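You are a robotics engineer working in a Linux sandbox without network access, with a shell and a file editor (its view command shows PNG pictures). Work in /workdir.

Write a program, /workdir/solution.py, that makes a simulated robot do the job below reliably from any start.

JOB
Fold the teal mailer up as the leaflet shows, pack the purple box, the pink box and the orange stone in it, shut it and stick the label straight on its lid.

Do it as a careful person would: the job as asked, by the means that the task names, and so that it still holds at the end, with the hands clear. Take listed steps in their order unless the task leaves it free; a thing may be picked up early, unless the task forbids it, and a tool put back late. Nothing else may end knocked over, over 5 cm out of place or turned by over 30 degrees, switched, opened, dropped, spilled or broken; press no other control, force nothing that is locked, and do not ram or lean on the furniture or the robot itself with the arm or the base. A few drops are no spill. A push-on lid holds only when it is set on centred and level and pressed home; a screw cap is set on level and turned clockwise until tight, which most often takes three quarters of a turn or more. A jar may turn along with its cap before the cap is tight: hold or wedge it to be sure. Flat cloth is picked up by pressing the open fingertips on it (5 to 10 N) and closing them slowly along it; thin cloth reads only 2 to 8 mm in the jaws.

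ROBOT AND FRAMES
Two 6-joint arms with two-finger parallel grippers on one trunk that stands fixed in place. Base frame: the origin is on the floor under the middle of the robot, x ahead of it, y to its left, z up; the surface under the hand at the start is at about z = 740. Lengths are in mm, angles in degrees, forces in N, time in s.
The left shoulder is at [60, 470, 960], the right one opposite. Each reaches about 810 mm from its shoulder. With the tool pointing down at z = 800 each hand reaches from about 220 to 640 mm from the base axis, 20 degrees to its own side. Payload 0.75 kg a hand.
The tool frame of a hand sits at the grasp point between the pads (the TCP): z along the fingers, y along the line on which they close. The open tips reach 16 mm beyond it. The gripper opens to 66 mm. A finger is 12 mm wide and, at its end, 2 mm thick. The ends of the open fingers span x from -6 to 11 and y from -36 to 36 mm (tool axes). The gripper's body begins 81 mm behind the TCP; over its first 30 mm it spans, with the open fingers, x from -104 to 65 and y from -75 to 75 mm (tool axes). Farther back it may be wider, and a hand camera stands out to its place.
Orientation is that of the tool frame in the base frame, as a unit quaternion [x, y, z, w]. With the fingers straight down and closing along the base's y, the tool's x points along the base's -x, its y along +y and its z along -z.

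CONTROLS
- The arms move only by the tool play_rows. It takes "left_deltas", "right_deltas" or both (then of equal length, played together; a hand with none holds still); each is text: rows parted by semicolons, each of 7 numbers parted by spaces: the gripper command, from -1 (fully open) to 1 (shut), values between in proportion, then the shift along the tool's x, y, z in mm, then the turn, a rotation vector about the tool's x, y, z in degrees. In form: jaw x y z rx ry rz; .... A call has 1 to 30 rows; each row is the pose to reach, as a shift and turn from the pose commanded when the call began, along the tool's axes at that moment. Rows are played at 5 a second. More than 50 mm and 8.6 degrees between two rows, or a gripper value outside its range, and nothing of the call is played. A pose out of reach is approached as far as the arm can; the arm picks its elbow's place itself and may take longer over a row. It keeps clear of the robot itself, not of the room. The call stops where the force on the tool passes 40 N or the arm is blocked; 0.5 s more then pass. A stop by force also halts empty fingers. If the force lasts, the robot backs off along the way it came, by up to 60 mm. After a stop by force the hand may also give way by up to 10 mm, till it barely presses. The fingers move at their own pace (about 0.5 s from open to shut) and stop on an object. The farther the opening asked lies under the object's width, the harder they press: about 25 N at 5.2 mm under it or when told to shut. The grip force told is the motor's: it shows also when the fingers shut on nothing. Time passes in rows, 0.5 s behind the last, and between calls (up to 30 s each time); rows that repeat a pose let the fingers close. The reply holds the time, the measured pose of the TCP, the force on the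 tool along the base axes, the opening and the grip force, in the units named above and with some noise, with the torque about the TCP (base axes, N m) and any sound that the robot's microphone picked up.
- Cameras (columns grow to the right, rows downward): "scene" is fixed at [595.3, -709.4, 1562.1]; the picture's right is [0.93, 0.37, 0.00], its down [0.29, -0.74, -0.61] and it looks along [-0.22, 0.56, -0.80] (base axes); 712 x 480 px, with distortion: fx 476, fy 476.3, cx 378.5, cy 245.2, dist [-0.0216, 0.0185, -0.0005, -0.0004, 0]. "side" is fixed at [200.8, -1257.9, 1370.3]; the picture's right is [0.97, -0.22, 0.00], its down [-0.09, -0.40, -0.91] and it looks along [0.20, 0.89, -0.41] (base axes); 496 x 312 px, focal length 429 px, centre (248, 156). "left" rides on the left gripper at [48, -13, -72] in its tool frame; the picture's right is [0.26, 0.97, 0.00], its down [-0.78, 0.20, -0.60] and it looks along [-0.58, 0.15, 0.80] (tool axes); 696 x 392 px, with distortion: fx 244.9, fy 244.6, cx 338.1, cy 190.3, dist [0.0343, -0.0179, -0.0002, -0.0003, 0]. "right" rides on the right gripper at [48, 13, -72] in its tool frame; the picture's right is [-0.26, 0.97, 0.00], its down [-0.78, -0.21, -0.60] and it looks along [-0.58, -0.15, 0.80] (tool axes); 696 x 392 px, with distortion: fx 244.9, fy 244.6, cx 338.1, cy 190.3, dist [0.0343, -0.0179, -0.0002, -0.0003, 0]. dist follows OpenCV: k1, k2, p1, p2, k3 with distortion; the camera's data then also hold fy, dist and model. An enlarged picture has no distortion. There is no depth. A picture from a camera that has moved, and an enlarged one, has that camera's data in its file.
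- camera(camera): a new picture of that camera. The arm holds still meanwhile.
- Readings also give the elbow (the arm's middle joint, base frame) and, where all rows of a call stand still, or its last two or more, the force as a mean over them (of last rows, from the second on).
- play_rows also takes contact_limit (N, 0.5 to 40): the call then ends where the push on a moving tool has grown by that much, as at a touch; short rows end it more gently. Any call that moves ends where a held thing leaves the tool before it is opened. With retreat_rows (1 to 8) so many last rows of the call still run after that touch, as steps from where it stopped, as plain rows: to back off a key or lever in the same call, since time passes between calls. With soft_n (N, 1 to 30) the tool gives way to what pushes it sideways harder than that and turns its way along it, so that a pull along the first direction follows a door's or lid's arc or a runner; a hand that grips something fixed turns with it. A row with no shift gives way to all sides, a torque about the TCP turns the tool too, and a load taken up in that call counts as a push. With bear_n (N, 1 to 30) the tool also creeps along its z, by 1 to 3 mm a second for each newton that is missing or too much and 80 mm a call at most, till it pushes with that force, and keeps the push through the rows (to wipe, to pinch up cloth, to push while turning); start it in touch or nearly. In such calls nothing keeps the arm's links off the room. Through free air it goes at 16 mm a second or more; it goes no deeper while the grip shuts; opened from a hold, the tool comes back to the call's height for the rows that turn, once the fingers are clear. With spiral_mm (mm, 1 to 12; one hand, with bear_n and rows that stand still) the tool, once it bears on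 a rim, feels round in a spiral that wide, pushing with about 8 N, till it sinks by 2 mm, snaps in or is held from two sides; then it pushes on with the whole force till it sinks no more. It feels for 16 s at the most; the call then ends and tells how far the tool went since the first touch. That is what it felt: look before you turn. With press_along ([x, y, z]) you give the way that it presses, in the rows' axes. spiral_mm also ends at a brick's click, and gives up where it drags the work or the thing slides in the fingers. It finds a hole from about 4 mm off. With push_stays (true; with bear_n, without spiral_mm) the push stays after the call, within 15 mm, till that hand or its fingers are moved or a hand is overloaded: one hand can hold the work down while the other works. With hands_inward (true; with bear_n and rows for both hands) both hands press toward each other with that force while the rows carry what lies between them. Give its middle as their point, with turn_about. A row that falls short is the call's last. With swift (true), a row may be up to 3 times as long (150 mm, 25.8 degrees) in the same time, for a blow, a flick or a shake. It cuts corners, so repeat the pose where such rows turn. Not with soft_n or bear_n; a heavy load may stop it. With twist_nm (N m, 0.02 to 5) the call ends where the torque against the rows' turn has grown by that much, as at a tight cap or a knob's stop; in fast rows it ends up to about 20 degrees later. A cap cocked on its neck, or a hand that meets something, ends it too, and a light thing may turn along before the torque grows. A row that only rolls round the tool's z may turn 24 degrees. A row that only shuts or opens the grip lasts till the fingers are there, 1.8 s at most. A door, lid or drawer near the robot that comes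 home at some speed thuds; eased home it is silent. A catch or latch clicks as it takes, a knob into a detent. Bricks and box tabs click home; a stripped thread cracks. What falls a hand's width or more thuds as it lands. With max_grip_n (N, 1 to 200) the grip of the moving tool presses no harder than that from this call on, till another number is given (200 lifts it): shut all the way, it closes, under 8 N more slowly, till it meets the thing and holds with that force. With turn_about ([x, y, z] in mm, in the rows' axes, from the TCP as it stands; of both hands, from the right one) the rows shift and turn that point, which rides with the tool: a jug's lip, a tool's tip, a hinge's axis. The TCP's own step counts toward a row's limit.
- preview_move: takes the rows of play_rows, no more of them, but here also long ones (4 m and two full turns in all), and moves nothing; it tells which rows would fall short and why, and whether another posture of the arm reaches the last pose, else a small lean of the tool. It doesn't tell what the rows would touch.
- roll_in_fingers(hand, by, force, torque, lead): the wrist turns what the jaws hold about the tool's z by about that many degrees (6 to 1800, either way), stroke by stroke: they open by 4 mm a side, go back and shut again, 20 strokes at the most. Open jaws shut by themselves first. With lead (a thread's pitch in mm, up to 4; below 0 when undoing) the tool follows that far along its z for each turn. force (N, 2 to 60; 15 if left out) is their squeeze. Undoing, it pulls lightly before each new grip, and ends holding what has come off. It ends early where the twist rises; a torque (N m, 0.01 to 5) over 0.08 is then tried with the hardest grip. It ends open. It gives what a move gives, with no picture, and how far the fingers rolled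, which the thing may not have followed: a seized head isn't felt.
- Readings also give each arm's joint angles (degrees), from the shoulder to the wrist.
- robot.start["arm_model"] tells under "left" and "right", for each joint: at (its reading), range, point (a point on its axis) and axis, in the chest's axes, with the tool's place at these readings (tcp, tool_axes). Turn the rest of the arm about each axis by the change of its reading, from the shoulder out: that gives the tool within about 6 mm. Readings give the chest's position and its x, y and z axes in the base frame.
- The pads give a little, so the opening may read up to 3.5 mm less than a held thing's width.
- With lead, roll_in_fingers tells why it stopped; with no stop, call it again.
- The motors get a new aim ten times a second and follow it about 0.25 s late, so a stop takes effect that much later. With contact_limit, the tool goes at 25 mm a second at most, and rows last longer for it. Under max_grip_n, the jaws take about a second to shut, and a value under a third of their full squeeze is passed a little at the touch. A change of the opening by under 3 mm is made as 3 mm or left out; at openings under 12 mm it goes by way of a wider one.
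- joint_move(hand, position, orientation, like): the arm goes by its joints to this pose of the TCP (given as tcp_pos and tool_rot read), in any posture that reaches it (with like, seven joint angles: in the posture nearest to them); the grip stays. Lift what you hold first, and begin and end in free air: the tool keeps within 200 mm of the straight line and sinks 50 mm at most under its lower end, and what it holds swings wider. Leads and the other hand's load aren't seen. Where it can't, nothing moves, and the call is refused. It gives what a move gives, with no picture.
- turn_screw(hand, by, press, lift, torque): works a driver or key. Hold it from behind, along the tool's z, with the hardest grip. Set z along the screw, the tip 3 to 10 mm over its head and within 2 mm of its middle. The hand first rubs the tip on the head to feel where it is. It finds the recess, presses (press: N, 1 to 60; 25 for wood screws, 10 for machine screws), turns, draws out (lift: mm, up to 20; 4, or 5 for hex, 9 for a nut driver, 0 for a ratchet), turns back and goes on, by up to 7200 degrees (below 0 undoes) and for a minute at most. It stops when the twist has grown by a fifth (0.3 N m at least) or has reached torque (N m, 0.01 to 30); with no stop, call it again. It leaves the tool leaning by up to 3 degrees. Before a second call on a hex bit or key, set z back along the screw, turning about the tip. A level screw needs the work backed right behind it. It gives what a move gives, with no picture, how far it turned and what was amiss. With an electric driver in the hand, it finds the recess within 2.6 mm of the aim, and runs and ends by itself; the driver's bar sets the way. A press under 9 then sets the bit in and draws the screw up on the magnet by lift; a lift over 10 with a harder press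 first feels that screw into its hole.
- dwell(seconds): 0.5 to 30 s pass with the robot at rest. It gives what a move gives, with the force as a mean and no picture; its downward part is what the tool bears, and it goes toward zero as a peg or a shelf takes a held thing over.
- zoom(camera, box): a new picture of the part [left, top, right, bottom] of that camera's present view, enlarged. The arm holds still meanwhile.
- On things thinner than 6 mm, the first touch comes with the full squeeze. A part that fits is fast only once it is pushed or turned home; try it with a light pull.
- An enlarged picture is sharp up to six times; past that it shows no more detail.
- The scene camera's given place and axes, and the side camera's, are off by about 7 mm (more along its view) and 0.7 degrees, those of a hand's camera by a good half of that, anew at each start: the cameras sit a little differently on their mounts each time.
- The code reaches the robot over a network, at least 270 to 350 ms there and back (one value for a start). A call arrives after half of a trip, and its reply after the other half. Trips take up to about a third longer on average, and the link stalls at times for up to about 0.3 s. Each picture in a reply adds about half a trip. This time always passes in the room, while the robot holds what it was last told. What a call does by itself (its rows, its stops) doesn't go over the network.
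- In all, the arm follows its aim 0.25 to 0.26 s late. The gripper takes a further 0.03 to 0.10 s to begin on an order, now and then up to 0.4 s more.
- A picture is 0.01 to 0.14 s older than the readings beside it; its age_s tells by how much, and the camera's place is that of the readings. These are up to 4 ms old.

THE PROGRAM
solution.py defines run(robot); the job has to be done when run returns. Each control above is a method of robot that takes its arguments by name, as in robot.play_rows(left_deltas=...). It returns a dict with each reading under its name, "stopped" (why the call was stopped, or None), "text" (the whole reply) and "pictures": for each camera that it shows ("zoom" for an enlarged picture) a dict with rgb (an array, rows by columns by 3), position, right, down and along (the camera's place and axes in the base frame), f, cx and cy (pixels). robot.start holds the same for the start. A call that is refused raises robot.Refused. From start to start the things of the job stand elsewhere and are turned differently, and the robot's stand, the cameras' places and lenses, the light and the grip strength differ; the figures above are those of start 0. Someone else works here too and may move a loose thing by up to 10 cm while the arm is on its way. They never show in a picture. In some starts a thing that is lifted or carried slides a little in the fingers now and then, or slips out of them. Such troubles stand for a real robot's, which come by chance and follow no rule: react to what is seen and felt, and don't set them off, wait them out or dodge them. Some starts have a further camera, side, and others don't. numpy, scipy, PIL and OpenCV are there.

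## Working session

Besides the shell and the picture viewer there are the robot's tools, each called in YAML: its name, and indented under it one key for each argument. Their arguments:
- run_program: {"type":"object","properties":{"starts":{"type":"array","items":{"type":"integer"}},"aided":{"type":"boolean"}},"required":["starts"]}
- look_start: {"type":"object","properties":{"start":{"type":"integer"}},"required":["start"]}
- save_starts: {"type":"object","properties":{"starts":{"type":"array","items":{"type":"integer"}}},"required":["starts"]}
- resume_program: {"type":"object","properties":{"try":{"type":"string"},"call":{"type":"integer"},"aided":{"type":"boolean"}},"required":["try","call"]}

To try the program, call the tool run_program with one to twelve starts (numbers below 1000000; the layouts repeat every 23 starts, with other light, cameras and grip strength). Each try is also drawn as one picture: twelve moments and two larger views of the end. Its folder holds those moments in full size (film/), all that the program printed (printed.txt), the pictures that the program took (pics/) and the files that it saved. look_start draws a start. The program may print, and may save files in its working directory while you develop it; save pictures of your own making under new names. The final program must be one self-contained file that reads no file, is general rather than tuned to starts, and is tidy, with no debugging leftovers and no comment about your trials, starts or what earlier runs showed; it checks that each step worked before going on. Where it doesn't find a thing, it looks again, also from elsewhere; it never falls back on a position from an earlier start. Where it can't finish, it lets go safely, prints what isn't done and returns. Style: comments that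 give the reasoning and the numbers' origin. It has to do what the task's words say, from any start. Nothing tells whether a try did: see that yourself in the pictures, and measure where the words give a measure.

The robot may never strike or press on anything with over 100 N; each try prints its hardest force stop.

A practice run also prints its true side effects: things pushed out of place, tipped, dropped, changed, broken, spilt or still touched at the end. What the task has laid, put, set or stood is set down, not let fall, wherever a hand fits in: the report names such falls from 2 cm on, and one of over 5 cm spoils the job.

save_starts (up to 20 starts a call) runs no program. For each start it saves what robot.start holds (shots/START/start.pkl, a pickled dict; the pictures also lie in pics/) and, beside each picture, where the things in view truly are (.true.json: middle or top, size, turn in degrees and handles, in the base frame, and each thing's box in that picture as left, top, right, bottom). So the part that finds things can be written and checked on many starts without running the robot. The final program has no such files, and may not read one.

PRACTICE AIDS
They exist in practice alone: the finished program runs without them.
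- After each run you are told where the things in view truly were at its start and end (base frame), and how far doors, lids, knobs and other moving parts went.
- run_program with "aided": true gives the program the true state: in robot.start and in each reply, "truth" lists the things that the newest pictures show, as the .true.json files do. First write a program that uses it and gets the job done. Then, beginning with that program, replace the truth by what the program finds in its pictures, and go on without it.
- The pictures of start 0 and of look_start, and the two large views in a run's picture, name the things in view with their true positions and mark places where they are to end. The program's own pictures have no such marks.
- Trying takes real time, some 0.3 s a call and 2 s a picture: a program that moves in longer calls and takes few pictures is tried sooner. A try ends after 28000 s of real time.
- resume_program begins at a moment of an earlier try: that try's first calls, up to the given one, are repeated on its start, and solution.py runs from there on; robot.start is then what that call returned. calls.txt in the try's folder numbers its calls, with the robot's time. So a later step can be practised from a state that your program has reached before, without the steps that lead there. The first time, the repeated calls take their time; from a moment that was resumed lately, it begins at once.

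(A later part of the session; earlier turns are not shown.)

```bash
cd /workdir; cat src/z_dev.py; sed -n 1,130p src/b_see.py
```

```text
# ---------------------------------------------------------------- development only
import pickle, os, sys, time, traceback
np.set_printoptions(precision=1, suppress=True, linewidth=220)
LOG = open('log.txt', 'a', buffering=1)
def log(*a): print(*a, file=LOG)
TN={'front':'front wall','back':'back wall','lid':'lid','flap':'tuck flap'}
for t,w in (('L','left'),('R','right')):
    TN.update({f'front ear {t}':f'{w} front ear',f'back ear {t}':f'{w} back ear',f'outer {t}':f'{w} outer wall',f'top {t}':f'{w} wall top',f'inner {t}':f'{w} inner wall',f'wing {t}':f'{w} lid wing'})
SHORT={k:''.join(w[0] for w in k.split()) if ' ' in k else k[:2] for k in TN}
WATCH=set(); TRACE=set(); PREVIEW=set()
def hook(cls,name):
    def deco(f):
        old=getattr(cls,name) if isinstance(cls,type) else globals()[name]
        new=lambda *a,**k: f(old,*a,**k)
        if isinstance(cls,type): setattr(cls,name,new)
        else: globals()[name]=new
    return deco
@hook(Rig,'call')
def _(old,J,name,**k):
    if name=='play_rows' and PREVIEW&{f.name for f in traceback.extract_stack()}:
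        p=J.robot.preview_move(**{a:b for a,b in k.items() if 'deltas' in a}); J.n+=1; log('  preview',J.n,p['text'][:400])
    r=old(J,name,**k); J.n=getattr(J,'n',0)+1
    if 'out of reach' in r['text']: log('  reach:',r['text'][:300],{s:(a.q.round(),a.q_aim.round()) for s,a in J.arms.items()})
    if r.get('stopped') or r.get('heard') or 'out of reach' in r['text']: log('  !',J.n,r.get('stopped'),r.get('heard'),'reach'*('out of reach' in r['text']))
    if 'truth' in r:
        J.truth=getattr(J,'truth',{})
        for t in r['truth']: J.truth[t['name'].replace('teal mailer ','')]=dict(t,n=J.n)
    return r
def keep(v): return dict({k:getattr(v,k) for k in ('p','R','f','centre','dist','readings')},png=cv2.imencode('.png',v.rgb)[1],white=getattr(v,'white',1.0))
@hook(View,'balance')
def _(old,v,w): v.white=w; old(v,w)
def dump(J,tag,**k):
    if 'DRY' in globals(): return
    os.makedirs('v',exist_ok=True); pickle.dump(dict(_pack(k),truth=getattr(J,'truth',None),n=J.n),open(f'v/{J.n:04d}_{tag}.pkl','wb'))
def _pack(v):
    if isinstance(v,View): return keep(v)
    if type(v).__name__ in globals() and isinstance(globals()[type(v).__name__],type) and type(v).__module__==_pack.__module__: return ('__obj',type(v).__name__,_pack(v.__dict__))
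    if isinstance(v,dict): return {k:_pack(x) for k,x in v.items()}
    if type(v) in (list,tuple): return type(v)(_pack(x) for x in v)
    return v
def START0(): return dict(pickle.load(open('/workdir/shots/22/start.pkl','rb')))
def _unpack(v):
    if type(v) is tuple and len(v)==3 and isinstance(v[0],str) and v[0]=='__obj':
        o=globals()[v[1]].__new__(globals()[v[1]]); o.__dict__.update(_unpack(v[2])); return o
    if isinstance(v,dict) and 'png' in v:
        w=View(dict(rgb=cv2.imdecode(v['png'],1),position=v['p'],right=v['R'][:,0],down=v['R'][:,1],along=v['R'][:,2],f=v['f'][0],fy=v['f'][1],cx=v['centre'][0]+.5,cy=v['centre'][1]+.5,dist=v['dist']),v['white']); w.readings=v['readings']; w.fingers=w.readings and finger_mask(Arm(w.readings[0],START0()),w); return w
    if isinstance(v,dict): return {k:_unpack(x) for k,x in v.items()}
    if type(v) in (list,tuple): return type(v)(_unpack(x) for x in v)
    return v
def save(J,name):
    pickle.dump(_pack({k:v for k,v in J.__dict__.items() if k not in ('robot','reply')}),open(f'ck_{name}.pkl','wb'))
def restore(robot,path):
    J=Job(robot); fresh=J.arms; J.__dict__.update(_unpack(pickle.load(open('/workdir/runs/'+path,'rb'))))
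    for s,a in J.arms.items(): a.__dict__.update({k:v for k,v in fresh[s].__dict__.items() if k not in a.__dict__})
    return J
def pose(m): return f'({m.x:.0f},{m.y:.0f},{m.yaw:.0f})'
def shape(J):
    T=getattr(J,'truth',{}); out=[]
    for k,a in J.mailer.angles.items():
        t=T.get(TN[k]); t=t['now'] if t and 'now' in t and t['n']>=J.n-6 else None
        if abs(a-J.__dict__.setdefault('told',{}).get(k,0))>3 or (t is not None and abs(t-a)>4): out.append(f"{SHORT[k]}{a:.0f}"+(f"/{t:.0f}" if t is not None else '')); J.told[k]=a
    return ' '.join(out)
def off(J):
    t=getattr(J,'truth',{}).get('teal mailer')
    return f"e({J.mailer.x-t['centre'][0]:.1f},{J.mailer.y-t['centre'][1]:.1f},{wrap(J.mailer.yaw-t['yaw']):.1f})" if t else ''
def snap(J,tag='',centre=None,size=200):
    if 'DRY' in globals(): return
    if not hasattr(J,'scene0'): w=View(J.call('camera',camera='scene')['pictures']['scene']); J.scene0=(w.p,w.R,w.f,w.centre)
    p,R,f,c=J.scene0; q=((J.mailer.at(0,20,50) if centre is None else centre)-p)@R; u=q[:2]/q[2]*f+c; h=size*f[0]/q[2]
    reply=J.reply; r=J.call('zoom',camera='scene',box=[int(v) for v in (max(0,u[0]-h),max(0,u[1]-h*.7),min(712,u[0]+h),min(480,u[1]+h*.7))]); J.reply=reply
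    os.makedirs('s',exist_ok=True); cv2.imwrite(f's/{J.n:04d}_{tag}.png',np.asarray(r['pictures']['zoom']['rgb'])[...,::-1])
def note(J,side,tag):
    a=J.arms[side]; t,R=a.tip(); m=J.mailer
    A,B=sorted((m.local(t+s*R[:,1]*a.opening/2) for s in (1,-1)),key=lambda p:-np.hypot(*p[:2]))
    log('   ',J.n,tag,side[0],'A',A,'B',B,'lag',m.axes.T@(t-a.aim()[0]),'F',(m.axes.T@a.force).round(),'o',a.opening,J.reply.get(side+'_gripper_force'))
SPLIT=set()
def true_tray(J):
    t=getattr(J,'truth',{}).get('teal mailer')
    return f"tray{J.mailer.local(vec(*t['centre']))[:2].round()}{wrap(t['yaw']-J.mailer.yaw):.1f}" if t and t['n']==J.n else ''
@hook(Rig,'go')
def _(old,J,side,stations,*a,**k):
    fr=sys._getframe(2); name=fr.f_code.co_name; tag=f'{name}{fr.f_lineno-fr.f_code.co_firstlineno}'
    for part in [[s] for s in stations] if tag in SPLIT else [stations]:
        try: old(J,side,part,*a,**k)
        finally:
            if name in WATCH or name in TRACE: note(J,side,tag)
        if name in WATCH: snap(J,tag); T=getattr(J,'truth',{}); log('        ',true_tray(J),*[f"{SHORT[k]}{T[v]['now']:.0f}" for k,v in TN.items() if v in T and T[v]['n']==J.n and abs(T[v].get('now',0))>3])
FITS=[]; PLAYS=[]
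@hook(Rig,'play')
def _(old,J,side,path,settle=False,from_reading=False,free=True,**k):
    a=J.arms[side]; rec=dict(side=side,free=free,fr=from_reading,q0=a.q.copy(),aim0=a.q_aim.copy(),cmd0=a.q_command.copy(),path=np.array([p[0] for p in path]),extra=a.extra_lead.copy(),load=bool(J.load))
    old(J,side,path,False,from_reading,free,**k)
    if 'DRY' not in globals():
        PLAYS.append(dict(rec,n=J.n,q=a.q.copy(),aim=a.q_aim.copy(),cmd=a.q_command.copy(),lag=a.tip()[0]-a.aim()[0],force=a.force,settle=settle,error=a.error.copy(),way=a.way.copy()))
        if len(PLAYS)%10==0: pickle.dump(PLAYS,open('plays.pkl','wb'))
    if settle and np.linalg.norm(a.tip()[0]-a.aim()[0])>1.2: J.play(side,path[-1:],from_reading=True)
@hook(None,'fit_mailer')
def _(old,m,views,loose,*a):
    r=old(m,views,loose,*a)
    if loose: FITS.append((m,views,r[2]['good'],r[2]['share']))
    return r
@hook(Surveyor,'locate')
def _(old,J,*creases,**k):
    FITS.clear(); before=J.mailer
    try: old(J,*creases,**k)
    finally:
        if FITS:
            log('   ',J.n,'loc',pose(J.mailer),f'd{np.hypot(before.x-J.mailer.x,before.y-J.mailer.y):.0f}',off(J),' '.join(f'{g}:{s:.2f}' for _,_,g,s in FITS),shape(J))
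            dump(J,'loc',before=before,after=J.mailer,views=FITS[0][1],creases=creases)
@hook(Surveyor,'take_stock')
def _(old,J,views):
    r=old(J,views); T=getattr(J,'truth',{}); dump(J,'stock',views=views,mailer=J.mailer)
    log('   ',J.n,'stock',pose(J.mailer),off(J),np.array(J.table).ravel().round(),r,*[f"{n[:4]}{(t.middle-T[n]['centre'])[:2].round()}" if n in T else f'{n[:4]}{t.middle[:2].round()}' for n,t in J.things.items() if n!='feeder']); return r
@hook(Porter,'recognise')
def _(old,J,view,name):
    before=J.things[name]; r=old(J,view,name); t=getattr(J,'truth',{}).get(name); th=J.things[name]; dump(J,'rec',view=view,name=name,before=before)
    if 'DRY' not in globals(): log('   ',J.n,'rec',name,r and round(r),t and ((th.middle-t['centre']).round(1),round(wrap(th.yaw-t['yaw']-90*('stone' in name),180),1)))
    return r
@hook(Porter,'shift')
def _(old,J,name,berth): log('   ',J.n,'shift',name,J.things[name].middle[:2].round(),'->',berth.middle[:2].round()); old(J,name,berth)
@hook(Porter,'shove')
def _(old,J,name): log('   ',J.n,'shove',name); old(J,name)
@hook(Mover,'carry')
def _(old,J,goal): log('   ',J.n,'carry',pose(J.mailer),'->',pose(goal)); old(J,goal)
@hook(Mover,'take_hold')
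def _(old,J,side,*a):
    try: old(J,side,*a)
    finally:
        if 'take_hold' in TRACE or sys._getframe(2).f_code.co_name=='carry': log('   ',J.n,'hold',side,J.mailer.local(J.arms[side].tip()[0]).round(),J.arms[side].opening)
@hook(Mover,'staged')
def _(old,J,plan,purpose,*a):
    costs=[]
    def p(m):
        r=plan(m)
        if m is J.mailer: costs.append(f'{r[0]:.0f}'+(r[1][0] if len(r)>1 and isinstance(r[1],str) else ''))
        return r
    try: return old(J,p,purpose,*a)
    finally: log('   ',J.n,'plan',purpose,*costs)
@hook(None,'find_stuck_label')
def _(old,views,m):
    th,sc=old(views,m); log('    stuck',m.local(th.middle),round(wrap(th.yaw-m.yaw),1),round(sc,2)); dump(JOB,'stuck',views=views,mailer=m); return th,sc
@hook(Labeller,'spot_label')
def _(old,J):
    before=J.things['label']; old(J); t=getattr(J,'truth',{}).get('label'); th=J.things['label']
    log('   ',J.n,'label',(th.middle-before.middle).round(),t and ((th.middle-t['centre']).round(1),round(wrap(th.yaw-t['yaw']),1)))
@hook(Job,'withdraw')
def _(old,J):
    e=sys.exc_info()[1]
    if e:
        log('  TROUBLE',J.n,e,[f.name for f in traceback.extract_tb(e.__traceback__) if f.name not in ('_','<lambda>','attempt')]); snap(J,'trouble'); J.troubles=getattr(J,'troubles',0)+1
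        if J.troubles>=MOST: raise Enough
    old(J)
class Enough(Exception): pass
MOST=99
def dev(robot,start=None,until=99,most=99,watch='',trace=''):
    """start: 'NNN_startN/K' resumes at step K"""
    global JOB,MOST; MOST=most; WATCH.update(watch.split()); TRACE.update(trace.split())
    first=int(start.split('/')[1]) if start else 0
    J=JOB=restore(robot,start.replace('/','/ck_')+'.pkl') if start else Job(robot); J.n=getattr(J,'n',0); J.troubles=0
    if start and 'DRY' not in globals():
        for s,a in J.arms.items(): a.take(robot.start)
    try:
        for k,step in list(enumerate(J.steps()))[first:until]:
            save(J,k); log(f'STEP {k} @{J.n} {step[0]} t={J.reply.get("t",0):.0f} cpu={time.process_time():.0f}')
            if not J.attempt(*step): log('GAVE UP'); return J
        save(J,k+1); log(f'END {k+1} @{J.n}'); J.withdraw()
    except Enough: pass
    except Exception as e: log('CRASH Error',repr(e),[f'{f.name}:{f.lineno}' for f in traceback.extract_tb(e.__traceback__)][-7:],traceback.extract_tb(e.__traceback__)[-1].line)
    return J
@hook(Folder,'raise_back')
def _(old,J,side,*a): old(J,side,*a); J.holder=side; save(J,'r'); log(f'RAISED @{J.n} {side}')


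# ---------------------------------------------------------------- pictures

class View:
    """A picture with its camera. p and R (right, down, along) are the best known true pose."""

    def __init__(self, picture, white=1.0):
        self.readings = None     # of a hand camera: the side, its joint angles and the way they last moved
        self.fingers = False     # and where its own fingers may show
        self.rgb = np.asarray(picture["rgb"])[..., :3]
        self.p = np.array(picture["position"], float)
        self.R = nearest_rotation(np.column_stack([picture["right"], picture["down"], picture["along"]]).astype(float))
        self.f = vec(picture["f"], picture.get("fy", picture["f"]))
        self.centre = vec(picture["cx"], picture["cy"]) - 0.5
        self.dist = np.array(picture.get("dist", np.zeros(5)), float)
        self.balance(white)

    def balance(self, white):
        """Work out the colours, given how grey looks to this camera."""
        smooth = cv2.GaussianBlur((self.rgb / white).astype(np.float32), (0, 0), 0.6)
        red, green, blue = smooth[..., 0], smooth[..., 1], smooth[..., 2]
        # The card has half as much red as green and blue, under any of the lights; greys give 0.
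        self.teal = (0.7 * green + 0.3 * blue - red) / (green + red + 30)
        self.hue = np.log((smooth[..., ::2] + 5) / (smooth[..., 1:2] + 5))
        self.bright = smooth.max(2)
        self.red = red
        # The robot and the feeder are black or dark grey, and tell nothing about what is behind them.
        self.blind = (self.bright < 60) | ((self.bright < 125) & (np.abs(self.hue).max(2) < 0.18))
        self.card = np.where(self.teal > 0.12, 1.0, -1.0 * ~self.blind).astype(np.float32)

    def seen(self, image, points):
        """An image's values at these points of the room; NaN where they are out of view."""
        ahead = (points - self.p) @ self.R[:, 2] > 0.45 * np.linalg.norm(points - self.p, axis=-1)
        return sample(image, np.where(ahead[..., None], self.project(points), -99))

    def project(self, points, p=None, R=None):
        local = (points - (self.p if p is None else p)) @ (self.R if R is None else R)
        depth = np.maximum(local[..., 2], 1e-3)
        x, y = local[..., 0] / depth, local[..., 1] / depth
        k1, k2, p1, p2, k3 = self.dist
        r = np.minimum(x * x + y * y, 3.2)       # beyond the picture's corners the polynomial folds back
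        gain = 1 + r * (k1 + r * (k2 + r * k3))
        return np.stack([x * gain + 2 * p1 * x * y + p2 * (r + 2 * x * x),
                         y * gain + p1 * (r + 2 * y * y) + 2 * p2 * x * y], -1) * self.f + self.centre

    def rays(self, pixels):
        K = np.array([[self.f[0], 0, self.centre[0]], [0, self.f[1], self.centre[1]], [0, 0, 1]])
        flat = cv2.undistortPoints(np.asarray(pixels, float).reshape(-1, 1, 2), K, self.dist)[:, 0]
        return np.c_[flat, np.ones(len(flat))] @ self.R.T

    def on_plane(self, pixels, z):
        rays = self.rays(pixels)
        return self.p + rays * ((z - self.p[2]) / np.minimum(rays[:, 2:], -1e-3))


def sample(image, pixels):
    """Bilinear lookup; NaN outside the picture."""
    pixels = np.clip(pixels, -1e4, 1e4).astype(np.float32)
    shape = pixels.shape[:-1]
    if pixels.size == 0:
        return np.zeros(shape + image.shape[2:], np.float32)
    grid = pixels if pixels.ndim == 3 else pixels.reshape(-1, 1, 2)
    found = cv2.remap(image.astype(np.float32, copy=False), grid, None, cv2.INTER_LINEAR, borderValue=(np.nan,) * 4)
    return found.reshape(shape + image.shape[2:])


# ---------------------------------------------------------------- the mailer

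# The blank in its own frame: origin in the middle of the floor panel, X to the right along the
# box, Y towards the lid. Measured on rectified pictures of the flat card, which is 3 mm thick.
CARD = 3.0
HALF_X, HALF_Y, WALL = 93.3, 52.6, 58.0


def mirrored(half):
    return half + [(-x, y) for x, y in half[::-1] if x]


def panels():
    """name: (parent, a point on its crease, the way from the crease into the panel, outline)."""
    made = {
        "floor": (None, (0, 0), (0, 1), mirrored([(HALF_X, -HALF_Y), (HALF_X, HALF_Y)])),
        "front": ("floor", (0, -HALF_Y), (0, -1), mirrored([(0, -100), (7, -103), (10, -110), (91, -110), (91, -HALF_Y)])),
        "back": ("floor", (0, HALF_Y), (0, 1), mirrored([(91, HALF_Y), (91, 111.5)])),
        "lid": ("back", (0, 110.7), (0, 1), mirrored([(83, 111.5), (83, 213)])),
        "flap": ("lid", (0, 211.7), (0, 1), mirrored([(78, 213), (78, 240), (76, 250), (71, 257.5), (63, 262.5), (54, 264)])),
    }
    ear = [(91, 55), (135, 55), (139.5, 59), (139.5, 93), (114, 108), (91, 108.5)]
    for s, tag in ((-1, "L"), (1, "R")):
        for name, parent, crease, outline in (
                ("front ear", "front", 90.0, [(x, -y) for x, y in ear]),
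                ("back ear", "back", 90.0, ear),
                ("wing", "lid", 82.0, [(83, 113), (100, 118.5), (110, 126.5), (120, 139), (132, 157), (132, 189), (83, 205)]),
                ("outer", "floor", HALF_X, [(HALF_X, -54), (152.5, -54), (152.5, 54), (HALF_X, 54)]),
                ("top", "outer " + tag, 151.3, [(152.5, -50), (158.2, -49.7), (158.2, 49.7), (152.5, 50)]),
                ("inner", "top " + tag, 158.2, [(158.2, -49.7), (215.2, -46.7), (215.2, 46.7), (158.2, 49.7)])):
            made[f"{name} {tag}"] = (parent, (s * crease, 0), (s, 0), [(s * x, y) for x, y in outline])
    return {name: (parent, vec(*at, 0), vec(*way, 0), np.array(outline, float))
            for name, (parent, at, way, outline) in made.items()}


PANELS = panels()


def rim_samples():
    """For each panel, points every 4 mm round it, their outward normals, and whether the edge is cut there or creased."""
    found = {}
    for name, (_, _, _, outline) in PANELS.items():
        turn = np.sign(cv2.contourArea(outline.astype(np.float32), True))
        points, normals = [], []
        for a, b in zip(outline, np.roll(outline, -1, 0)):
            length = np.linalg.norm(b - a)
            if length >= 7:
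                along = (b - a) / length
                for t in np.linspace(2.5, length - 2.5, max(1, int(length / 4))):
                    points.append(np.r_[a + along * t, 0])
                    normals.append(vec(along[1], -along[0], 0) * turn)
        creases = [(at, way) for other, (parent, at, way, _) in PANELS.items() if parent and name in (parent, other)]
        found[name] = np.array(points), np.array(normals), np.all([np.abs((points - at) @ way) > 2 for at, way in creases], axis=0)
    return found


RIMS = rim_samples()


def branch(name):
    """A panel with all that hang on it."""
    return [name] + [n for child, (parent, *_) in PANELS.items() if parent == name for n in branch(child)]
```

```bash
cd /workdir; cat src/g_carry.py; cat src/e_survey.py
```

```text
# ---------------------------------------------------------------- holding and moving the mailer

TAGS = {"L": -1, "R": 1}
TAG_OF = {"left": "L", "right": "R"}
PIVOT = vec(0, 55, 0)        # the middle of the flat blank


def side_panels(tag):
    """All that makes up a finished side wall."""
    return branch("outer " + tag) + ["front ear " + tag, "back ear " + tag]


def carried(station, name, before, after):
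    """The station of a hand that holds this panel, once the mailer has moved or folded."""
    (R, t), (Q, u) = before.frames()[name], after.frames()[name]
    return u + Q @ R.T @ (station[0] - t), Q @ R.T @ station[1], SHUT


def pinch_ways(mailer, name):
    """Ways to take an upright panel from above, 18 mm under its top edge, with the pads in its plane."""
    Q = mailer.frames()[name][0]
    normal, down = Q[:, 2], -Q @ PANELS[name][2]
    spots = [(x, -92) for x in (-60, -28, 28, 60)] if name == "front" else [(TAGS[name[-1]] * 122, 80)]
    for spot, slant, roll in itertools.product(spots, (0, -15, 15, -30, 30), (0, 180)):
        station = (mailer.on(name, *spot), turned(normal * slant) @ tool_axes(down, normal) @ about_z(roll), jaw_for(40))
        yield abs(slant) / 8, [backed(station, 55), station]


def wall_ways(mailer, tag):
    """Ways to take a finished side wall from above."""
    s = TAGS[tag]
    for along, slant, roll in itertools.product((-10, -25), (16, 8, 24), (0, 180)):
        station = (mailer.at(s * 90, along, 36), leaning(s * mailer.axes[:, 0], 0, s * slant, roll), jaw_for(40))
        yield abs(slant - 16) / 4 + abs(along) / 10, [backed(station, 55), station]


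def handles(mailer):
    """What the mailer can be pulled along by: the panels that the hand touches there, and the ways to take hold."""
    if mailer.angles["lid"] > 45:
        return []
    walls = [(side_panels(tag), wall_ways(mailer, tag)) for tag in TAGS if mailer.angles["inner " + tag] > 75]
    return walls or [([name], pinch_ways(mailer, name)) for name in ("front", "back ear L", "back ear R") if mailer.angles[name] > 55]


def routes(start, goal):
    """Ways to slide the mailer, shortest first: straight, or by way of a spot where it turns. Yields the mailer at every 15 mm."""
    first, last, turn = start.at(*PIVOT)[:2], goal.at(*PIVOT)[:2], wrap(goal.yaw - start.yaw)
    found = []
    for swing in (turn, turn - 360 * np.sign(turn)):
        found.append([(*first, 0), (*last, swing)])
        for x, y, early, late in itertools.product(range(380, 540, 30), range(-120, 300, 30), (0, 0.3), (1, 0.7)):
            found.append([(*first, 0), (x, y, early * swing), (x, y, late * swing), (*last, swing)])

    def lengths(corners):
        return np.linalg.norm(np.diff(corners, axis=0) * (1, 1, 3), axis=1)      # a degree moves the blank's rim by some 3 mm

    for corners in sorted(found, key=lambda corners: lengths(corners).sum()):
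        marks = np.r_[0, np.cumsum(lengths(corners) + 1e-6)]
        places = np.column_stack([np.interp(np.linspace(0, marks[-1], int(marks[-1] / 15) + 2), marks, c) for c in np.transpose(corners)])
        yield [start.copy(x=x - dx, y=y - dy, yaw=start.yaw + swing) for x, y, swing in places for dx, dy, _ in [about_z(start.yaw + swing) @ PIVOT]]


class Mover(Porter):
    def take_hold(self, side, above, station, thickest=6):
        """Pinch card. One layer reads about 2 mm in the jaws, a finished side wall 9."""
        self.travel(side, above)
        self.go(side, [station], step=15, settle=True)
        self.go(side, [station[:2] + (SHUT,)] * 4, max_grip_n=200)
        if not 1.0 < self.arms[side].opening < thickest:
            raise Trouble(f"the {side} hand has not got hold of the card")

    def bear_down(self, side, force):
        """The arms give 4 mm for each newton sideways, so a hand holds the mailer by pressing it on the table."""
        arm = self.arms[side]
        self.go(side, [arm.pushing(arm.tip() + (arm.jaw,), -force * UP)], step=5, free=False)

    def let_go(self, side, distance=55):
        station = self.arms[side].tip() + (SHUT,)
        self.go(side, [station] + [backed(station, 0, jaw_for(40))] * 2 + [backed(station, distance, jaw_for(40))], step=20)

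    def press(self, side, stations, force=-15 * UP):
        above, station = stations
        self.travel(side, above)
        self.go(side, [raised(station, 8)])
        self.go(side, [station, self.arms[side].pushing(station, force)], step=4, free=False)

    def lift_off(self, side):
        tip, R = self.arms[side].tip()
        self.go(side, [(tip, R), (tip + UP * 80, R)], free=False)

    def leeway(self, mailer):
        """How far the mailer stays from what must not be moved, and from tipping off the table."""
        points = card_points(mailer)
        fixed = [thing.solid.distance(points).min() for name, thing in self.things.items() if name not in GOODS]
        return min(plate_distance(points), self.on_table(mailer.at(0, 30, 0)) - 50, *fixed)

    def route(self, goal):
        ends = min(self.leeway(self.mailer), self.leeway(goal)) - 3
        for wanted in (min(25, ends), min(10, ends)):
            for route in routes(self.mailer, goal):
                if all(self.leeway(mailer) > wanted for mailer in some(route, 7) + route):
                    return route
        raise Trouble("there is no room to move the mailer")

    def plan_leg(self, side, route):
        """The hold with which this hand gets the mailer farthest along the route."""
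        start, ways = route[0], []
        for touched, holds in handles(start):
            for cost, (above, grip) in self.rank(side, holds, self.around(side, [*touched, *GOODS], others=[]), 20):
                path = [(mailer.at(*start.local(grip[0])), about_z(mailer.yaw - start.yaw) @ grip[1], SHUT) for mailer in route[1:]]
                ways += [(cost + 8 * (len(path) - end) + 30 * (end < len(path)), [above, grip] + path[:end]) for end in range(1, len(path) + 1)]
        cost, stations = self.best(side, ways, self.around(side, [*PANELS, *GOODS], others=[]))
        return cost, side, stations

    def carry(self, goal):
        """Slide the mailer to the goal, changing hands as often as the wrists need."""
        for _ in range(6):
            route = self.route(goal)
            _, side, stations = cheapest(self.plan_leg(side, route) for side in SIDES)
            if stations is None:
                raise Trouble("the hands get no hold of the mailer")
            self.clear(np.vstack([card_points(mailer) for mailer in route]))
            above, grip, *path = stations
            self.approach(side, stations)
            self.take_hold(side, above, grip, 12)
            self.go(side, [raised(station[:2], 6) for station in [grip] + path] + path[-1:], step=15, turn=5, free=False)
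            self.mailer = route[len(path)]
            self.let_go(side)
            self.locate()
            if np.hypot(goal.x - self.mailer.x, goal.y - self.mailer.y) + 3 * abs(wrap(goal.yaw - self.mailer.yaw)) < 20:
                return
        raise Trouble("the mailer does not get to where it is wanted")

    def better_place(self, plan, cost):
        """A place where the plan costs so much less than here that the move is worth it, or None."""
        places = []
        for x, y, yaw in itertools.product((355, 380, 405, 430), range(-90, 240, 30), (-78, -90, -102)):
            place = self.mailer.copy(x=x, y=y, yaw=yaw)
            leeway = self.leeway(place)
            if leeway > 10 and self.on_table(card_points(place, ["floor"])) > 5:
                # Off the middle, the farther arm reaches best when the lid is turned a little its way.
                places.append((abs(x - WORKPLACE.x) / 5 + abs(y - WORKPLACE.y) / 12 + abs(yaw + 90 + y / 15) / 1.2 + max(0, 60 - leeway) / 3, place))
        found = []
        for prior, place in sorted(places, key=lambda p: p[0]):
            total = prior + plan(place)[0]
            if np.isfinite(total):
                found.append((total, place))
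            if len(found) >= 8:
                break
        total, place = cheapest(found)[:2]
        return place if total + 15 < cost else None

    def staged(self, plan, purpose, easy=1000):
        """A plan's outcome, less its cost. Unless it is easy where the mailer lies, the mailer is first slid to a better place."""
        found = plan(self.mailer)
        goal = self.better_place(plan, found[0]) if found[0] > easy and handles(self.mailer) else None
        if goal:
            self.carry(goal)
            found = plan(self.mailer)
        if np.isinf(found[0]):
            raise Trouble(f"the hands have no room to {purpose}")
        return found[1:]


# ---------------------------------------------------------------- getting to know the scene

def finger_mask(arm, view):
    """Where a hand's fingers may show in its picture, with 12 pixels to spare for the camera's seat."""
    mask, finger = np.zeros(view.card.shape, np.uint8), FINGER.points + (0, arm.opening / 2, 0)
    for s in (1, -1):
        pixels = view.project(finger * (1, s, 1) + TIP, arm.lens, arm.lens_axes)
        cv2.fillConvexPoly(mask, cv2.convexHull(np.clip(pixels, -3000, 3000).astype(np.int32)), 1)
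    return cv2.dilate(mask, np.ones((25, 25), np.uint8)) > 0


class Surveyor(Hands):
    def __init__(self, robot):
        super().__init__(robot)
        self.white = {}          # how grey looks to each hand camera
        self.table = None        # its near right and far left corner

    def look(self, camera):
        view = View(self.call("camera", camera=camera)["pictures"][camera], self.white.get(camera, 1.0))
        if camera in SIDES:
            arm = self.arms[camera]
            view.readings = camera, arm.q.copy(), arm.way.copy()
            view.p, view.R = arm.camera_pose(arm.q)
            view.fingers = finger_mask(arm, view)
        return view

    def peer_ways(self, side, target, distance, slant):
        """Ways to look at a spot from so many degrees off the vertical. It shows in the part of the picture that the open fingers leave free."""
        arm = self.arms[side]
        out = unit((target - arm.points[0]) * (1, 1, 0))
        for lean, roll, more in itertools.product((-10, 0, 15, 30, 45), range(-180, 180, 20), (0, 60, 120)):
            R = tool_axes(out * sind(lean) - UP * cosd(lean), cross(UP, out)) @ about_z(roll)
            sight = R @ arm.lens_axes @ vec(0, -sind(15), cosd(15))
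            cost = abs(np.degrees(np.arccos(-sight[2])) - slant) / 2 + slant * abs(roll) / 400 + more / 6
            yield cost, [(target - (distance + more) * sight + R @ (TIP - arm.lens), R, OPEN)]

    def peer(self, side, target, distance, slant=0):
        self.travel(side, *self.choose(side, self.peer_ways(side, target, distance, slant), self.around(side), "look"))
        return self.look(side)

    def overlook(self, distance):
        """Pictures of the whole table from above."""
        views = []
        for side in SIDES:
            self.park(other_side(side))
            views += [self.peer(side, vec(x, y * self.arms[side].sign, TABLE), distance) for x, y in ((350, 420), (520, 370), (520, 130), (330, 130))]
        self.park(side)
        return views

    def take_stock(self, views):
        """Note where the things stand. Returns the names of those that these views do not show."""
        for side in SIDES:
            own = [view for view in views if view.readings[0] == side]
            for view in own:
                view.p, view.R = self.arms[side].camera_pose(view.readings[1], way=view.readings[2])
            self.white[side] = grey_of(own, self.mailer)
            for view in own:
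                view.balance(self.white[side])
        self.table = find_table(views, self.mailer)
        found = {name: find_goods(views, name, self.table) for name in GOODS}
        found["label"] = max((find_label(view, self.table) for view in views), key=lambda f: f[1])
        found["leaflet"] = find_leaflet(views)
        self.things.update({name: thing for name, (thing, score) in found.items() if score > FOUND})
        if "label" in self.things:
            self.things["feeder"] = feeder_of(self.things["label"])
        return [name for name in (*GOODS, "label") if name not in self.things]

    def calibrate_arm(self, side, sightings, seats):
        """Look at the flat blank from postures like those of the work, and fit the arm's errors to what is seen."""
        arm, views, misfit = self.arms[side], [], []
        middle = self.mailer.at(0, 20, 0)
        out = unit((middle - arm.points[0]) * (1, 1, 0))
        across = cross(UP, out) * arm.sign
        # How far short of the blank's middle and how high the fingertips are, their lean out and across, and their roll.
        for short, height, lean, slant, roll in ((90, 230, 5, 0, 0), (60, 150, 15, -20, 40), (60, 110, 35, -25, 0), (20, 110, 35, 25, 10),
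                                                 (50, 120, 10, 30, -50), (40, 100, 25, 0, -100), (100, 90, 0, 0, 50)):
            R = tool_axes(out * np.tan(np.radians(lean)) + across * np.tan(np.radians(slant)) - UP, cross(UP, out)) @ about_z(arm.sign * roll)
            ways = [(abs(more), [(middle - out * (short + more) + UP * height, R, OPEN)]) for more in range(-60, 200, 20)]
            stations = self.best(side, ways, self.around(side), 40)[1]
            if stations:
                self.travel(side, stations[0])
                views.append(self.look(side))
                self.sight(arm, views[-1], sightings)
                if len(views) >= 3:
                    seats[side] = camera_seat(arm, views)
                self.mailer, misfit = calibrate(self.arms, self.mailer, sightings, seats)
        self.park(side)
        # The error model explains sightings of a blank that lay still to about one sigma.
        if sum(s.side == side for s in sightings) < max(5, len(views) - 1) or max(misfit) > 3:
            raise Trouble(f"the {side} hand's pictures of the blank do not agree")

    def sight(self, arm, view, sightings):
        """Work out from the flat blank's outline where this picture was taken."""
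        wide = sum(s.side == arm.side for s in sightings) < 3
        tries = [self.mailer] + ([find_blank([view])[0]] if wide else [])
        fits = [(fit_mailer(m, [view], {}, (12, 4), (40, 28, 20, 14, 8, 5, 3, 3) if wide else (20, 14, 8, 5, 3, 3)), m) for m in tries]
        (_, poses, fit), placed = max(fits, key=lambda f: f[0][2]["good"])
        if fit["good"] >= 60 and fit["share"] > 0.6:
            sightings.append(Sighting(arm, placed, poses[0], fit["information"]))

    def survey(self):
        """Find everything roughly, so as to keep clear of it; calibrate the arms on the blank; then find it exactly."""
        for side in SIDES:
            self.anchor(side)
        views = self.overlook(480)
        self.mailer = find_blank(views)[0]
        self.take_stock(views)
        sightings, seats = [], {}
        for side in SIDES:
            self.calibrate_arm(side, sightings, seats)
        self.things = {}
        missing = self.take_stock(views)
        for distance in (400, 540):
            missing = missing and self.take_stock(self.overlook(distance))
        if missing:
            raise Trouble(f"the {missing[0]} is nowhere to be seen")

    def locate(self, *creases, sides=SIDES):
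        """Find the mailer again with these hands' cameras. Any angle is allowed for the named creases."""
        for distance, slant in ((340, 45), (380, 25), (460, 0)):
            views = [self.peer(side, self.mailer.at(0, 30, 30), distance, slant) for side in sides]
            for mailer in (self.mailer, None):
                mailer = mailer or search_mailer(self.mailer, views)
                for name in creases:
                    mailer = scan_crease(mailer, views, name)
                loose = {"x": 15, "y": 15, "yaw": 6, **{name: 4 for name, angle in mailer.angles.items() if abs(angle) > 5 or name in creases}}
                # Calibrated, the cameras are good to 0.7 mm and 0.15 degrees.
                mailer, _, fit = fit_mailer(mailer, views, loose, (0.7, 0.15))
                if fit["share"] > 0.6 and fit["good"] > 50:
                    self.mailer = mailer
                    return
        raise Trouble("the mailer is not to be seen in the shape that it should have")
```

```bash
cd /workdir; sed -n 95,352p src/a_base.py
```

```text
SAG = vec(0, 0.134, 0.135, 0.7, 0.4, 0)
FRICTION = vec(0.11, 0.3, 0.25, 0.13, 0.22, 0.17)


def other_side(side):
    return SIDES[side == "left"]


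class Arm:
    """One arm's kinematics, its calibration, and what was last commanded and read."""

    def __init__(self, side, start):
        self.side = side
        self.sign = 1 if side == "left" else -1
        model = start["arm_model"][side]
        chest = np.array(start["chest position"], float)
        self.home = np.array(model["at"], float)[JOINTS]
        self.points = np.array(model["point"], float)[JOINTS] + chest
        self.axes = np.array([unit(a) for a in np.array(model["axis"], float)[JOINTS]])
        self.limits = np.array(model["range"], float)[JOINTS] + [3, -3]
        self.home_tcp = np.array(model["tcp"], float) + chest
        self.home_axes = nearest_rotation(np.array(model["tool_axes"], float).T)
        self.error = np.zeros(30)
        self.way = np.zeros(6)                   # the direction in which each joint last moved
        self.extra_lead = np.zeros((2, 6))       # learnt on top of sag and friction, moving down and moving up
        self.stops = []                          # postures in which the arm was stopped short, to be shunned
        self.q = self.home.copy()
        self.take(start)
        self.command = (self.tcp, self.tcp_axes)
        self.q_command = self.q.copy()
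        self.q_aim = self.q.copy()
        self.jaw = jaw_for(self.opening)
        self.lens = vec(48.2, -12.8 * self.sign, -72.3)      # the hand camera in the tool frame
        self.lens_axes = nearest_rotation(np.array([[0.2564, -0.7758, -0.5765], [0.9665, 0.2058, 0.153], [0, -0.5965, 0.8026]]))
        if side == "right":
            self.lens_axes = np.diag([1, -1, 1]) @ self.lens_axes @ np.diag([-1, 1, 1])

    def chain(self, q):
        """TCP, tool axes, and each joint's point and axis."""
        R, t = np.eye(3), np.zeros(3)
        points, axes = np.empty((6, 3)), np.empty((6, 3))
        for i in range(6):
            points[i], axes[i] = R @ self.points[i] + t, R @ self.axes[i]
            R = R @ turned(self.axes[i] * (q[i] - self.home[i]))
            t = points[i] - R @ self.points[i]
        return R @ self.home_tcp + t, R @ self.home_axes, points, axes

    def load_signs(self, q):
        """Which way the hand's weight pushes each joint (a soft sign of its torque)."""
        tcp, R, points, axes = self.chain(q)
        centre = tcp - 110 * R[:, 2] - 10 * R[:, 0]
        return np.tanh((np.cross(centre - points, -UP) * axes).sum(1) / 12)

    def lead(self, q, way):
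        """How far the command has to lie beyond the joint angles q, for joints that move this way."""
        tcp, R, points, axes = self.chain(q)
        # Upper arm, forearm and hand: the last joint that carries each, its weight in N, and its middle.
        parts = ((1, 8, (points[1] + points[2]) / 2), (2, 8, (points[2] + points[4]) / 2), (5, 10, tcp - R @ vec(10, 0, 110)))
        torque = sum((np.cross(middle - points, -UP) * axes).sum(1) * weight / 1000 * (np.arange(6) <= last) for last, weight, middle in parts)
        return way * (FRICTION + 0.06 * np.abs(torque)) - SAG * torque + np.where(way > 0, self.extra_lead[1], self.extra_lead[0])

    def true_pose(self, q, error=None, way=None, load=None):
        e = self.error if error is None else error
        way = self.way if way is None else way
        load = self.load_signs(q) if load is None else load
        tcp, R = self.chain(q + e[ZERO] + e[LOAD_PLAY] * load - e[MOVE_PLAY] * way)[:2]
        foot = turned(e[FOOT][3:])
        return self.points[0] + foot @ (tcp - self.points[0]) + e[FOOT][:3], foot @ R

    def solve(self, tcp, R, q):
        """Joint angles near q at which the readings would give this pose, and the miss in mm."""
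        q = np.array(q, float)
        for _ in range(40):
            t, Q, points, axes = self.chain(q)
            miss = np.r_[tcp - t, 200 * cv2.Rodrigues(R @ Q.T)[0].ravel()]
            if np.abs(miss).max() < 0.05:
                break
            J = np.vstack([np.cross(axes, t - points).T, 200 * axes.T])
            step = np.degrees(np.linalg.solve(J.T @ J + 20 * np.eye(6), J.T @ miss))
            before, q = q, np.clip(q + step * min(1, 20 / np.abs(step).max()), *self.limits.T)
            if np.abs(q - before).max() < 0.002:
                break
        return q, float(np.linalg.norm(miss))

    def solve_true(self, tcp, R, q):
        """Readings near q at which the hand truly has this pose."""
        e = self.error
        foot = turned(e[FOOT][3:])
        tcp = self.points[0] + foot.T @ (tcp - e[FOOT][:3] - self.points[0])
        q, miss = self.solve(tcp, foot.T @ R, q + e[ZERO])
        return q - e[ZERO] - e[LOAD_PLAY] * self.load_signs(q), miss

    def take(self, reply):
        side = self.side
        self.tcp = np.array(reply[side + "_tcp_pos"], float)
        self.tcp_axes = Rotation.from_quat(reply[side + "_tool_rot"]).as_matrix()
        self.force = np.array(reply[side + "_ft_force"], float)
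        self.opening = float(reply[side + "_opening"])
        # The pose is read more finely than the joint angles are.
        q = self.solve(self.tcp, self.tcp_axes, np.array(reply[side + "_joint angles"], float)[JOINTS])[0]
        self.way = np.clip(self.way + (q - self.q) / 0.3 * (np.abs(q - self.q) > 0.06), -1, 1)
        self.q = q

    def camera_pose(self, q, error=None, way=None, load=None):
        seat = (self.error if error is None else error)[SEAT]
        tcp, R = self.true_pose(q, error, way, load)
        return tcp + R @ (self.lens + seat[:3]), R @ turned(seat[3:]) @ self.lens_axes

    def tip(self):
        """Where the point between the fingertips truly is, and the tool's axes."""
        tcp, R = self.true_pose(self.q)
        return tcp + R @ TIP, R

    def aim(self):
        """Where the fingertips were last sent."""
        tcp, R = self.true_pose(self.q_aim, way=np.zeros(6))
        return tcp + R @ TIP, R

    def posture(self, tip, R, q=None):
        return self.solve_true(tip - R @ TIP, R, self.q if q is None else q)

    def postures(self, stations):
        """Joint angles for many stations at once, in closed form, and the room (mm) left to the arm's limits.

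        The shoulder, elbow and wrist bend in one upright plane, and the wrist's three axes meet in a point."""
        tcp, R0, (_, shoulder, elbow, _, wrist, _), _ = self.chain(vec(0, 0, 90, 0, 0, 0))
        a, b = np.linalg.norm(elbow - shoulder), np.linalg.norm(wrist - elbow)
        crook = np.arctan2(*(elbow - shoulder)[::2])
        R = np.array([s[1] for s in stations])
        x, y, h = (np.array([s[0] for s in stations]) - R @ (TIP + R0.T @ (tcp - wrist)) - self.error[FOOT][:3] - shoulder).T
        span = np.sqrt(x * x + y * y + h * h)
        bend = np.arccos(np.clip((span ** 2 - a * a - b * b) / (2 * a * b), -1, 1))
        heading, upper = np.arctan2(y, x), np.arctan2(np.hypot(x, y), h) - np.arctan2(b * np.sin(bend), a + b * np.cos(bend))
        forearm = Rotation.from_euler("ZY", np.c_[heading, upper + bend - np.pi / 2])
        hand = (forearm.inv() * Rotation.from_matrix(R @ R0.T)).as_euler("XYX")
        mirror = vec(-self.sign, 1, 1, -self.sign, 1, -self.sign)
        q = np.degrees(np.c_[heading, upper - crook, bend + crook, hand]) * mirror - self.error[ZERO]
        # A degree at a joint counts as 3 mm. The wrist must stay bent, or its two rolling joints would spin.
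        room = 3 * np.minimum(np.minimum(q - self.limits[:, 0], self.limits[:, 1] - q)[:, [0, 1, 3, 4, 5]].min(1), q[:, 4] - 10)
        return q, np.minimum(room, np.minimum(a + b - 4 - span, span - 170))

    def pushing(self, station, force):
        """The station to aim at so that the tips, held back at this one, push with the force."""
        q = self.posture(*station[:2], self.q_aim)[0]
        tcp, R, points, axes = self.chain(q)
        bend = np.degrees(np.cross(axes, tcp + R @ TIP - points) @ force / 1000 / STIFFNESS)
        tcp, R = self.true_pose(np.clip(q + bend, *(self.limits + [3, -3]).T), way=np.zeros(6))
        return (tcp + R @ TIP, R) + tuple(station[2:])


class Rig:
    """The robot, moved in true fingertip poses."""

    def __init__(self, robot):
        self.robot = robot
        self.arms = {side: Arm(side, robot.start) for side in SIDES}
        self.reply = robot.start
        self.load = None         # what a hand is carrying, as a solid about its fingertips
        self.clicks = 0

    def call(self, name, **arguments):
        self.reply = getattr(self.robot, name)(**arguments)
        if "left_tcp_pos" in self.reply:
            for arm in self.arms.values():
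                arm.take(self.reply)
        self.clicks += str(self.reply.get("heard")).count("click")
        return self.reply

    def joint_path(self, arm, stations, step, turn, glide):
        """Joint angles and jaw, row by row, through stations (tip, axes[, jaw]) on straight lines.

        The jaw takes its new value as the hand sets out for a station, or glides to it on the way."""
        (tip, R), q, jaw, rows = arm.aim(), arm.q_aim, arm.jaw, []
        for station in stations:
            goal, Q = np.asarray(station[0], float), station[1]
            before, jaw = jaw, station[2] if len(station) > 2 else jaw
            swing, spread = turn_of(R.T @ Q), (jaw - before) * glide
            n = max(1, int(np.ceil(max(np.linalg.norm(goal - tip) / step, np.linalg.norm(swing) / turn, 33 * abs(spread) / step) - 0.01)))
            for f in np.arange(1, n + 1) / n:
                q, miss = arm.posture(tip + (goal - tip) * f, R @ turned(swing * f), q)
                if miss > 6:
                    raise Trouble(f"the {arm.side} hand cannot reach {np.round(goal)}")
                rows.append((q, jaw - spread * (1 - f)))
            tip, R = goal, Q
        return rows

    def go(self, side, stations, step=30.0, turn=6.0, settle=False, glide=False, **options):
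        """Lead a hand's fingertips through stations."""
        self.play(side, self.joint_path(self.arms[side], stations, step, turn, glide), settle, **options)

    def anchor(self, side):
        """Rows count from the last command, which no reading tells. In free air a move by the joints sets it anew."""
        arm = self.arms[side]
        tcp, R = arm.command
        like = np.zeros(7)
        like[JOINTS] = arm.q_command
        try:
            self.call("joint_move", hand=side, position=tcp.tolist(), orientation=Rotation.from_matrix(R).as_quat().tolist(), like=like.tolist())
        except self.robot.Refused:
            pass

    def play(self, side, path, settle=False, from_reading=False, free=True, **options):
        """Play a joint path, leading each joint by what its friction will cost. In free air that lead is learnt on."""
        arm, commands = self.arms[side], []
        last = arm.q - arm.error[MOVE_PLAY] * arm.way if from_reading else arm.q_aim
        lead, way, run = arm.q_command - last, np.zeros(6), np.zeros(6)
        for q, jaw in path:
            change = q - last
            moving = np.abs(change) > 0.06
            run = np.where(moving, np.where(np.sign(change) == way, run, 0) + np.abs(change), run)
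            way = np.where(moving, np.sign(change), way)
            last = np.where(moving, q, last)
            lead = np.where(moving, arm.lead(q, way) + arm.error[MOVE_PLAY] * way, lead)
            commands.append((q, last + lead, jaw))
        self.send(arm, commands, options)
        if free:
            way *= run > 1.5
            surprise = np.clip(arm.q_command - arm.q - arm.lead(arm.q, way), -0.5, 0.5)
            arm.extra_lead += 0.12 * surprise * np.array([way < 0, way > 0])
        if settle and np.linalg.norm(arm.tip()[0] - arm.aim()[0]) > 1.2:
            self.play(side, path[-1:], from_reading=True)

    @staticmethod
    def within_limits(arm, commands):
        """Rows as (aim, command, jaw, TCP, axes), split where a step would pass 50 mm or 8.6 degrees."""
        rows = [(arm.q_aim, arm.q_command, arm.jaw, *arm.command)]
        for aim, command, jaw in commands:
            old_aim, old, _, old_tcp, old_R = rows[-1]
            tcp, R = arm.chain(command)[:2]
            swing = turn_of(old_R.T @ R)
            parts = int(np.ceil(max(1, np.linalg.norm(tcp - old_tcp) / 44, np.linalg.norm(swing) / 7.6)))
            rows += [(old_aim + f * (aim - old_aim), old + f * (command - old), jaw, old_tcp + f * (tcp - old_tcp), old_R @ turned(f * swing))
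                     for f in np.arange(1, parts + 1) / parts]
        return rows[1:]

    def send(self, arm, commands, options):
        """Play rows of (aim, command, jaw), 30 at a call."""
        other = self.arms[other_side(arm.side)]
        resting = (other.q_aim, other.q_command, other.jaw)
        while commands:
            rows, (tcp, R) = self.within_limits(arm, commands), arm.command
            text = "; ".join(" ".join(f"{v:.3f}" for v in np.r_[jaw, R.T @ (p - tcp), turn_of(R.T @ Q)]) for _, _, jaw, p, Q in rows[:30])
            arm.q_aim, arm.q_command, arm.jaw, *arm.command = rows[:30][-1]
            reply = self.call("play_rows", **{arm.side + "_deltas": text}, **options)
            short = [each for each in self.arms.values() if reply["stopped"] or f"{each.side} hand out of reach" in reply["text"]]
            for each in short:
                # The robot has set its command back to where the tool was, and the arm has sagged from there.
                each.q_aim, each.q_command = each.q.copy(), each.q + each.lead(each.q, np.zeros(6))
                each.command = each.chain(each.q_command)[:2]
                self.anchor(each.side)
            # Card that slides between half-open jaws counts as a lost load. That is no reason to stop.
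            slipped = re.search(r"stopped in row (\d+)[^:]*: the held thing left", reply["text"])
            if short and (self.load or not slipped):
                arm.stops.append(arm.q)
                raise Trouble(f"the {arm.side} arm stopped short: {reply['stopped'] or 'out of reach'}")
            if slipped:
                self.send(other, [resting], {})
            commands = [row[:3] for row in rows[min(int(slipped[1]), len(rows) - 1) if slipped else 30:]]
```

```bash
cd /workdir; tail -32 runs/103_start0/log.txt | cut -c1-230; cat L R
```

```text
STEP 5 @162 folding the front ear L t=0 cpu=39
    162 plan fold the front ear L 30l
    179 loc (385,28,-76) d2 e(1.1,-7.8,-1.2) 616:0.99 feL88/88
STEP 6 @179 folding the front ear R t=0 cpu=40
    179 carry (385,28,-76) -> (380,120,-102)
    184 hold left [-28. -68.  37.] 2.4
    190 loc (381,121,-102) d1 e(2.5,-6.2,-1.0) 684:0.92 
    190 plan fold the front ear R 57r 24r
    206 loc (380,120,-102) d1 e(2.9,-6.5,-0.7) 663:0.89 feR84/86
STEP 7 @206 folding the outer L t=0 cpu=48
    206 plan fold the outer L 8l
    225 loc (384,118,-102) d4 e(2.1,-6.8,-0.4) 649:0.90 oL37/36
STEP 8 @225 folding the outer R t=0 cpu=49
    225 plan fold the outer R 3r
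    245 loc (384,119,-102) d1 e(1.4,-7.1,-0.4) 652:0.86 oR37/36
STEP 9 @245 fetching the goods t=0 cpu=51
STEP 10 @245 raising the walls and rolling the sides t=0 cpu=52
    245 carry (384,119,-102) -> (380,90,-90)
    250 hold left [ 30. -67.  38.] 2.4
    256 loc (379,91,-90) d2 e(0.9,-6.7,-1.1) 598:0.91 
    256 plan raise the walls 161r 49l
    263 raise_back5 r A [ 59.  -58.8  41. ] B [ 59.  -56.5  41.3] lag [-1.1  0.4  0.6] F [ 6. -2.  2.] o 2.4 24.7
    268 raise_back14 l A [-94.8  60.1  44.9] B [-92.7  60.1  45. ] lag [-10.5  13.    6.8] F [-0.  7.  0.] o 2.1 25.4
    269 raise_back15 l A [-96.8  24.4  28.2] B [-94.4  24.4  28.3] lag [-1.8  8.2  8.6] F [-0.  1. 11.] o 2.4 12.0
    270 raise_back16 l A [-96.6  24.9  28.8] B [-94.8  24.9  28.9] lag [-0.1  0.4  0.6] F [ 2. -1. -3.] o 1.8 25.2
    274 loc (376,95,-87) d5 e(2.0,-6.0,-1.2) 245:0.90 ba92/93
RAISED @274 left
    276 roll8 r A [219.8 -51.6  38.7] B [209.9 -36.6  47.6] lag [-0.1 -1.2 -0.1] F [-1. -0.  1.] o 20.1 0.0
         tray[-6. -2.]1.2 ba93 feL88 beL88 oL35 oR35
  ! 279 stopped in row 29 (right hand): the force on the tool passed its limit at 40 N (the readings are from after the stop); the commanded pose is now the measured one None 
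    281 roll9 r A [134.3 -34.5  70. ] B [112.6  20.7  99.1] lag [0.3 0.3 0.3] F [-0.  1.  2.] o 66.0 0.1
  TROUBLE 281 the right arm stopped short: stopped in row 29 (right hand): the force on the tool passed its limit at 40 N (the readings are from after the stop); the commanded pose is now the measured one ['build_tray', 'roll', 'g
#!/bin/bash
# last run: log + montage of snaps
d=$(ls -d /workdir/runs/* | tail -1); echo $d; cat $d/log.txt | cut -c1-${W:-330}; tail -5 $d/printed.txt
ls $d/s/*.png >/dev/null 2>&1 && python3 /workdir/mont.py ${1:-4} ${2:-400} $d/s/*.png
#!/bin/bash
# compact view of all runs with the last number: R [grep -v pattern]
n=$(ls /workdir/runs | tail -1 | cut -d_ -f1)
for d in /workdir/runs/${n}_*; do echo "== $d"; grep -Ev "${1:-^NOTHING}" $d/log.txt | cut -c1-${W:-200}; done
ls /workdir/runs/${n}_*/s/*.png >/dev/null 2>&1 && python3 /workdir/mont.py ${C:-4} ${P:-450} /workdir/runs/${n}_*/s/*.png
```

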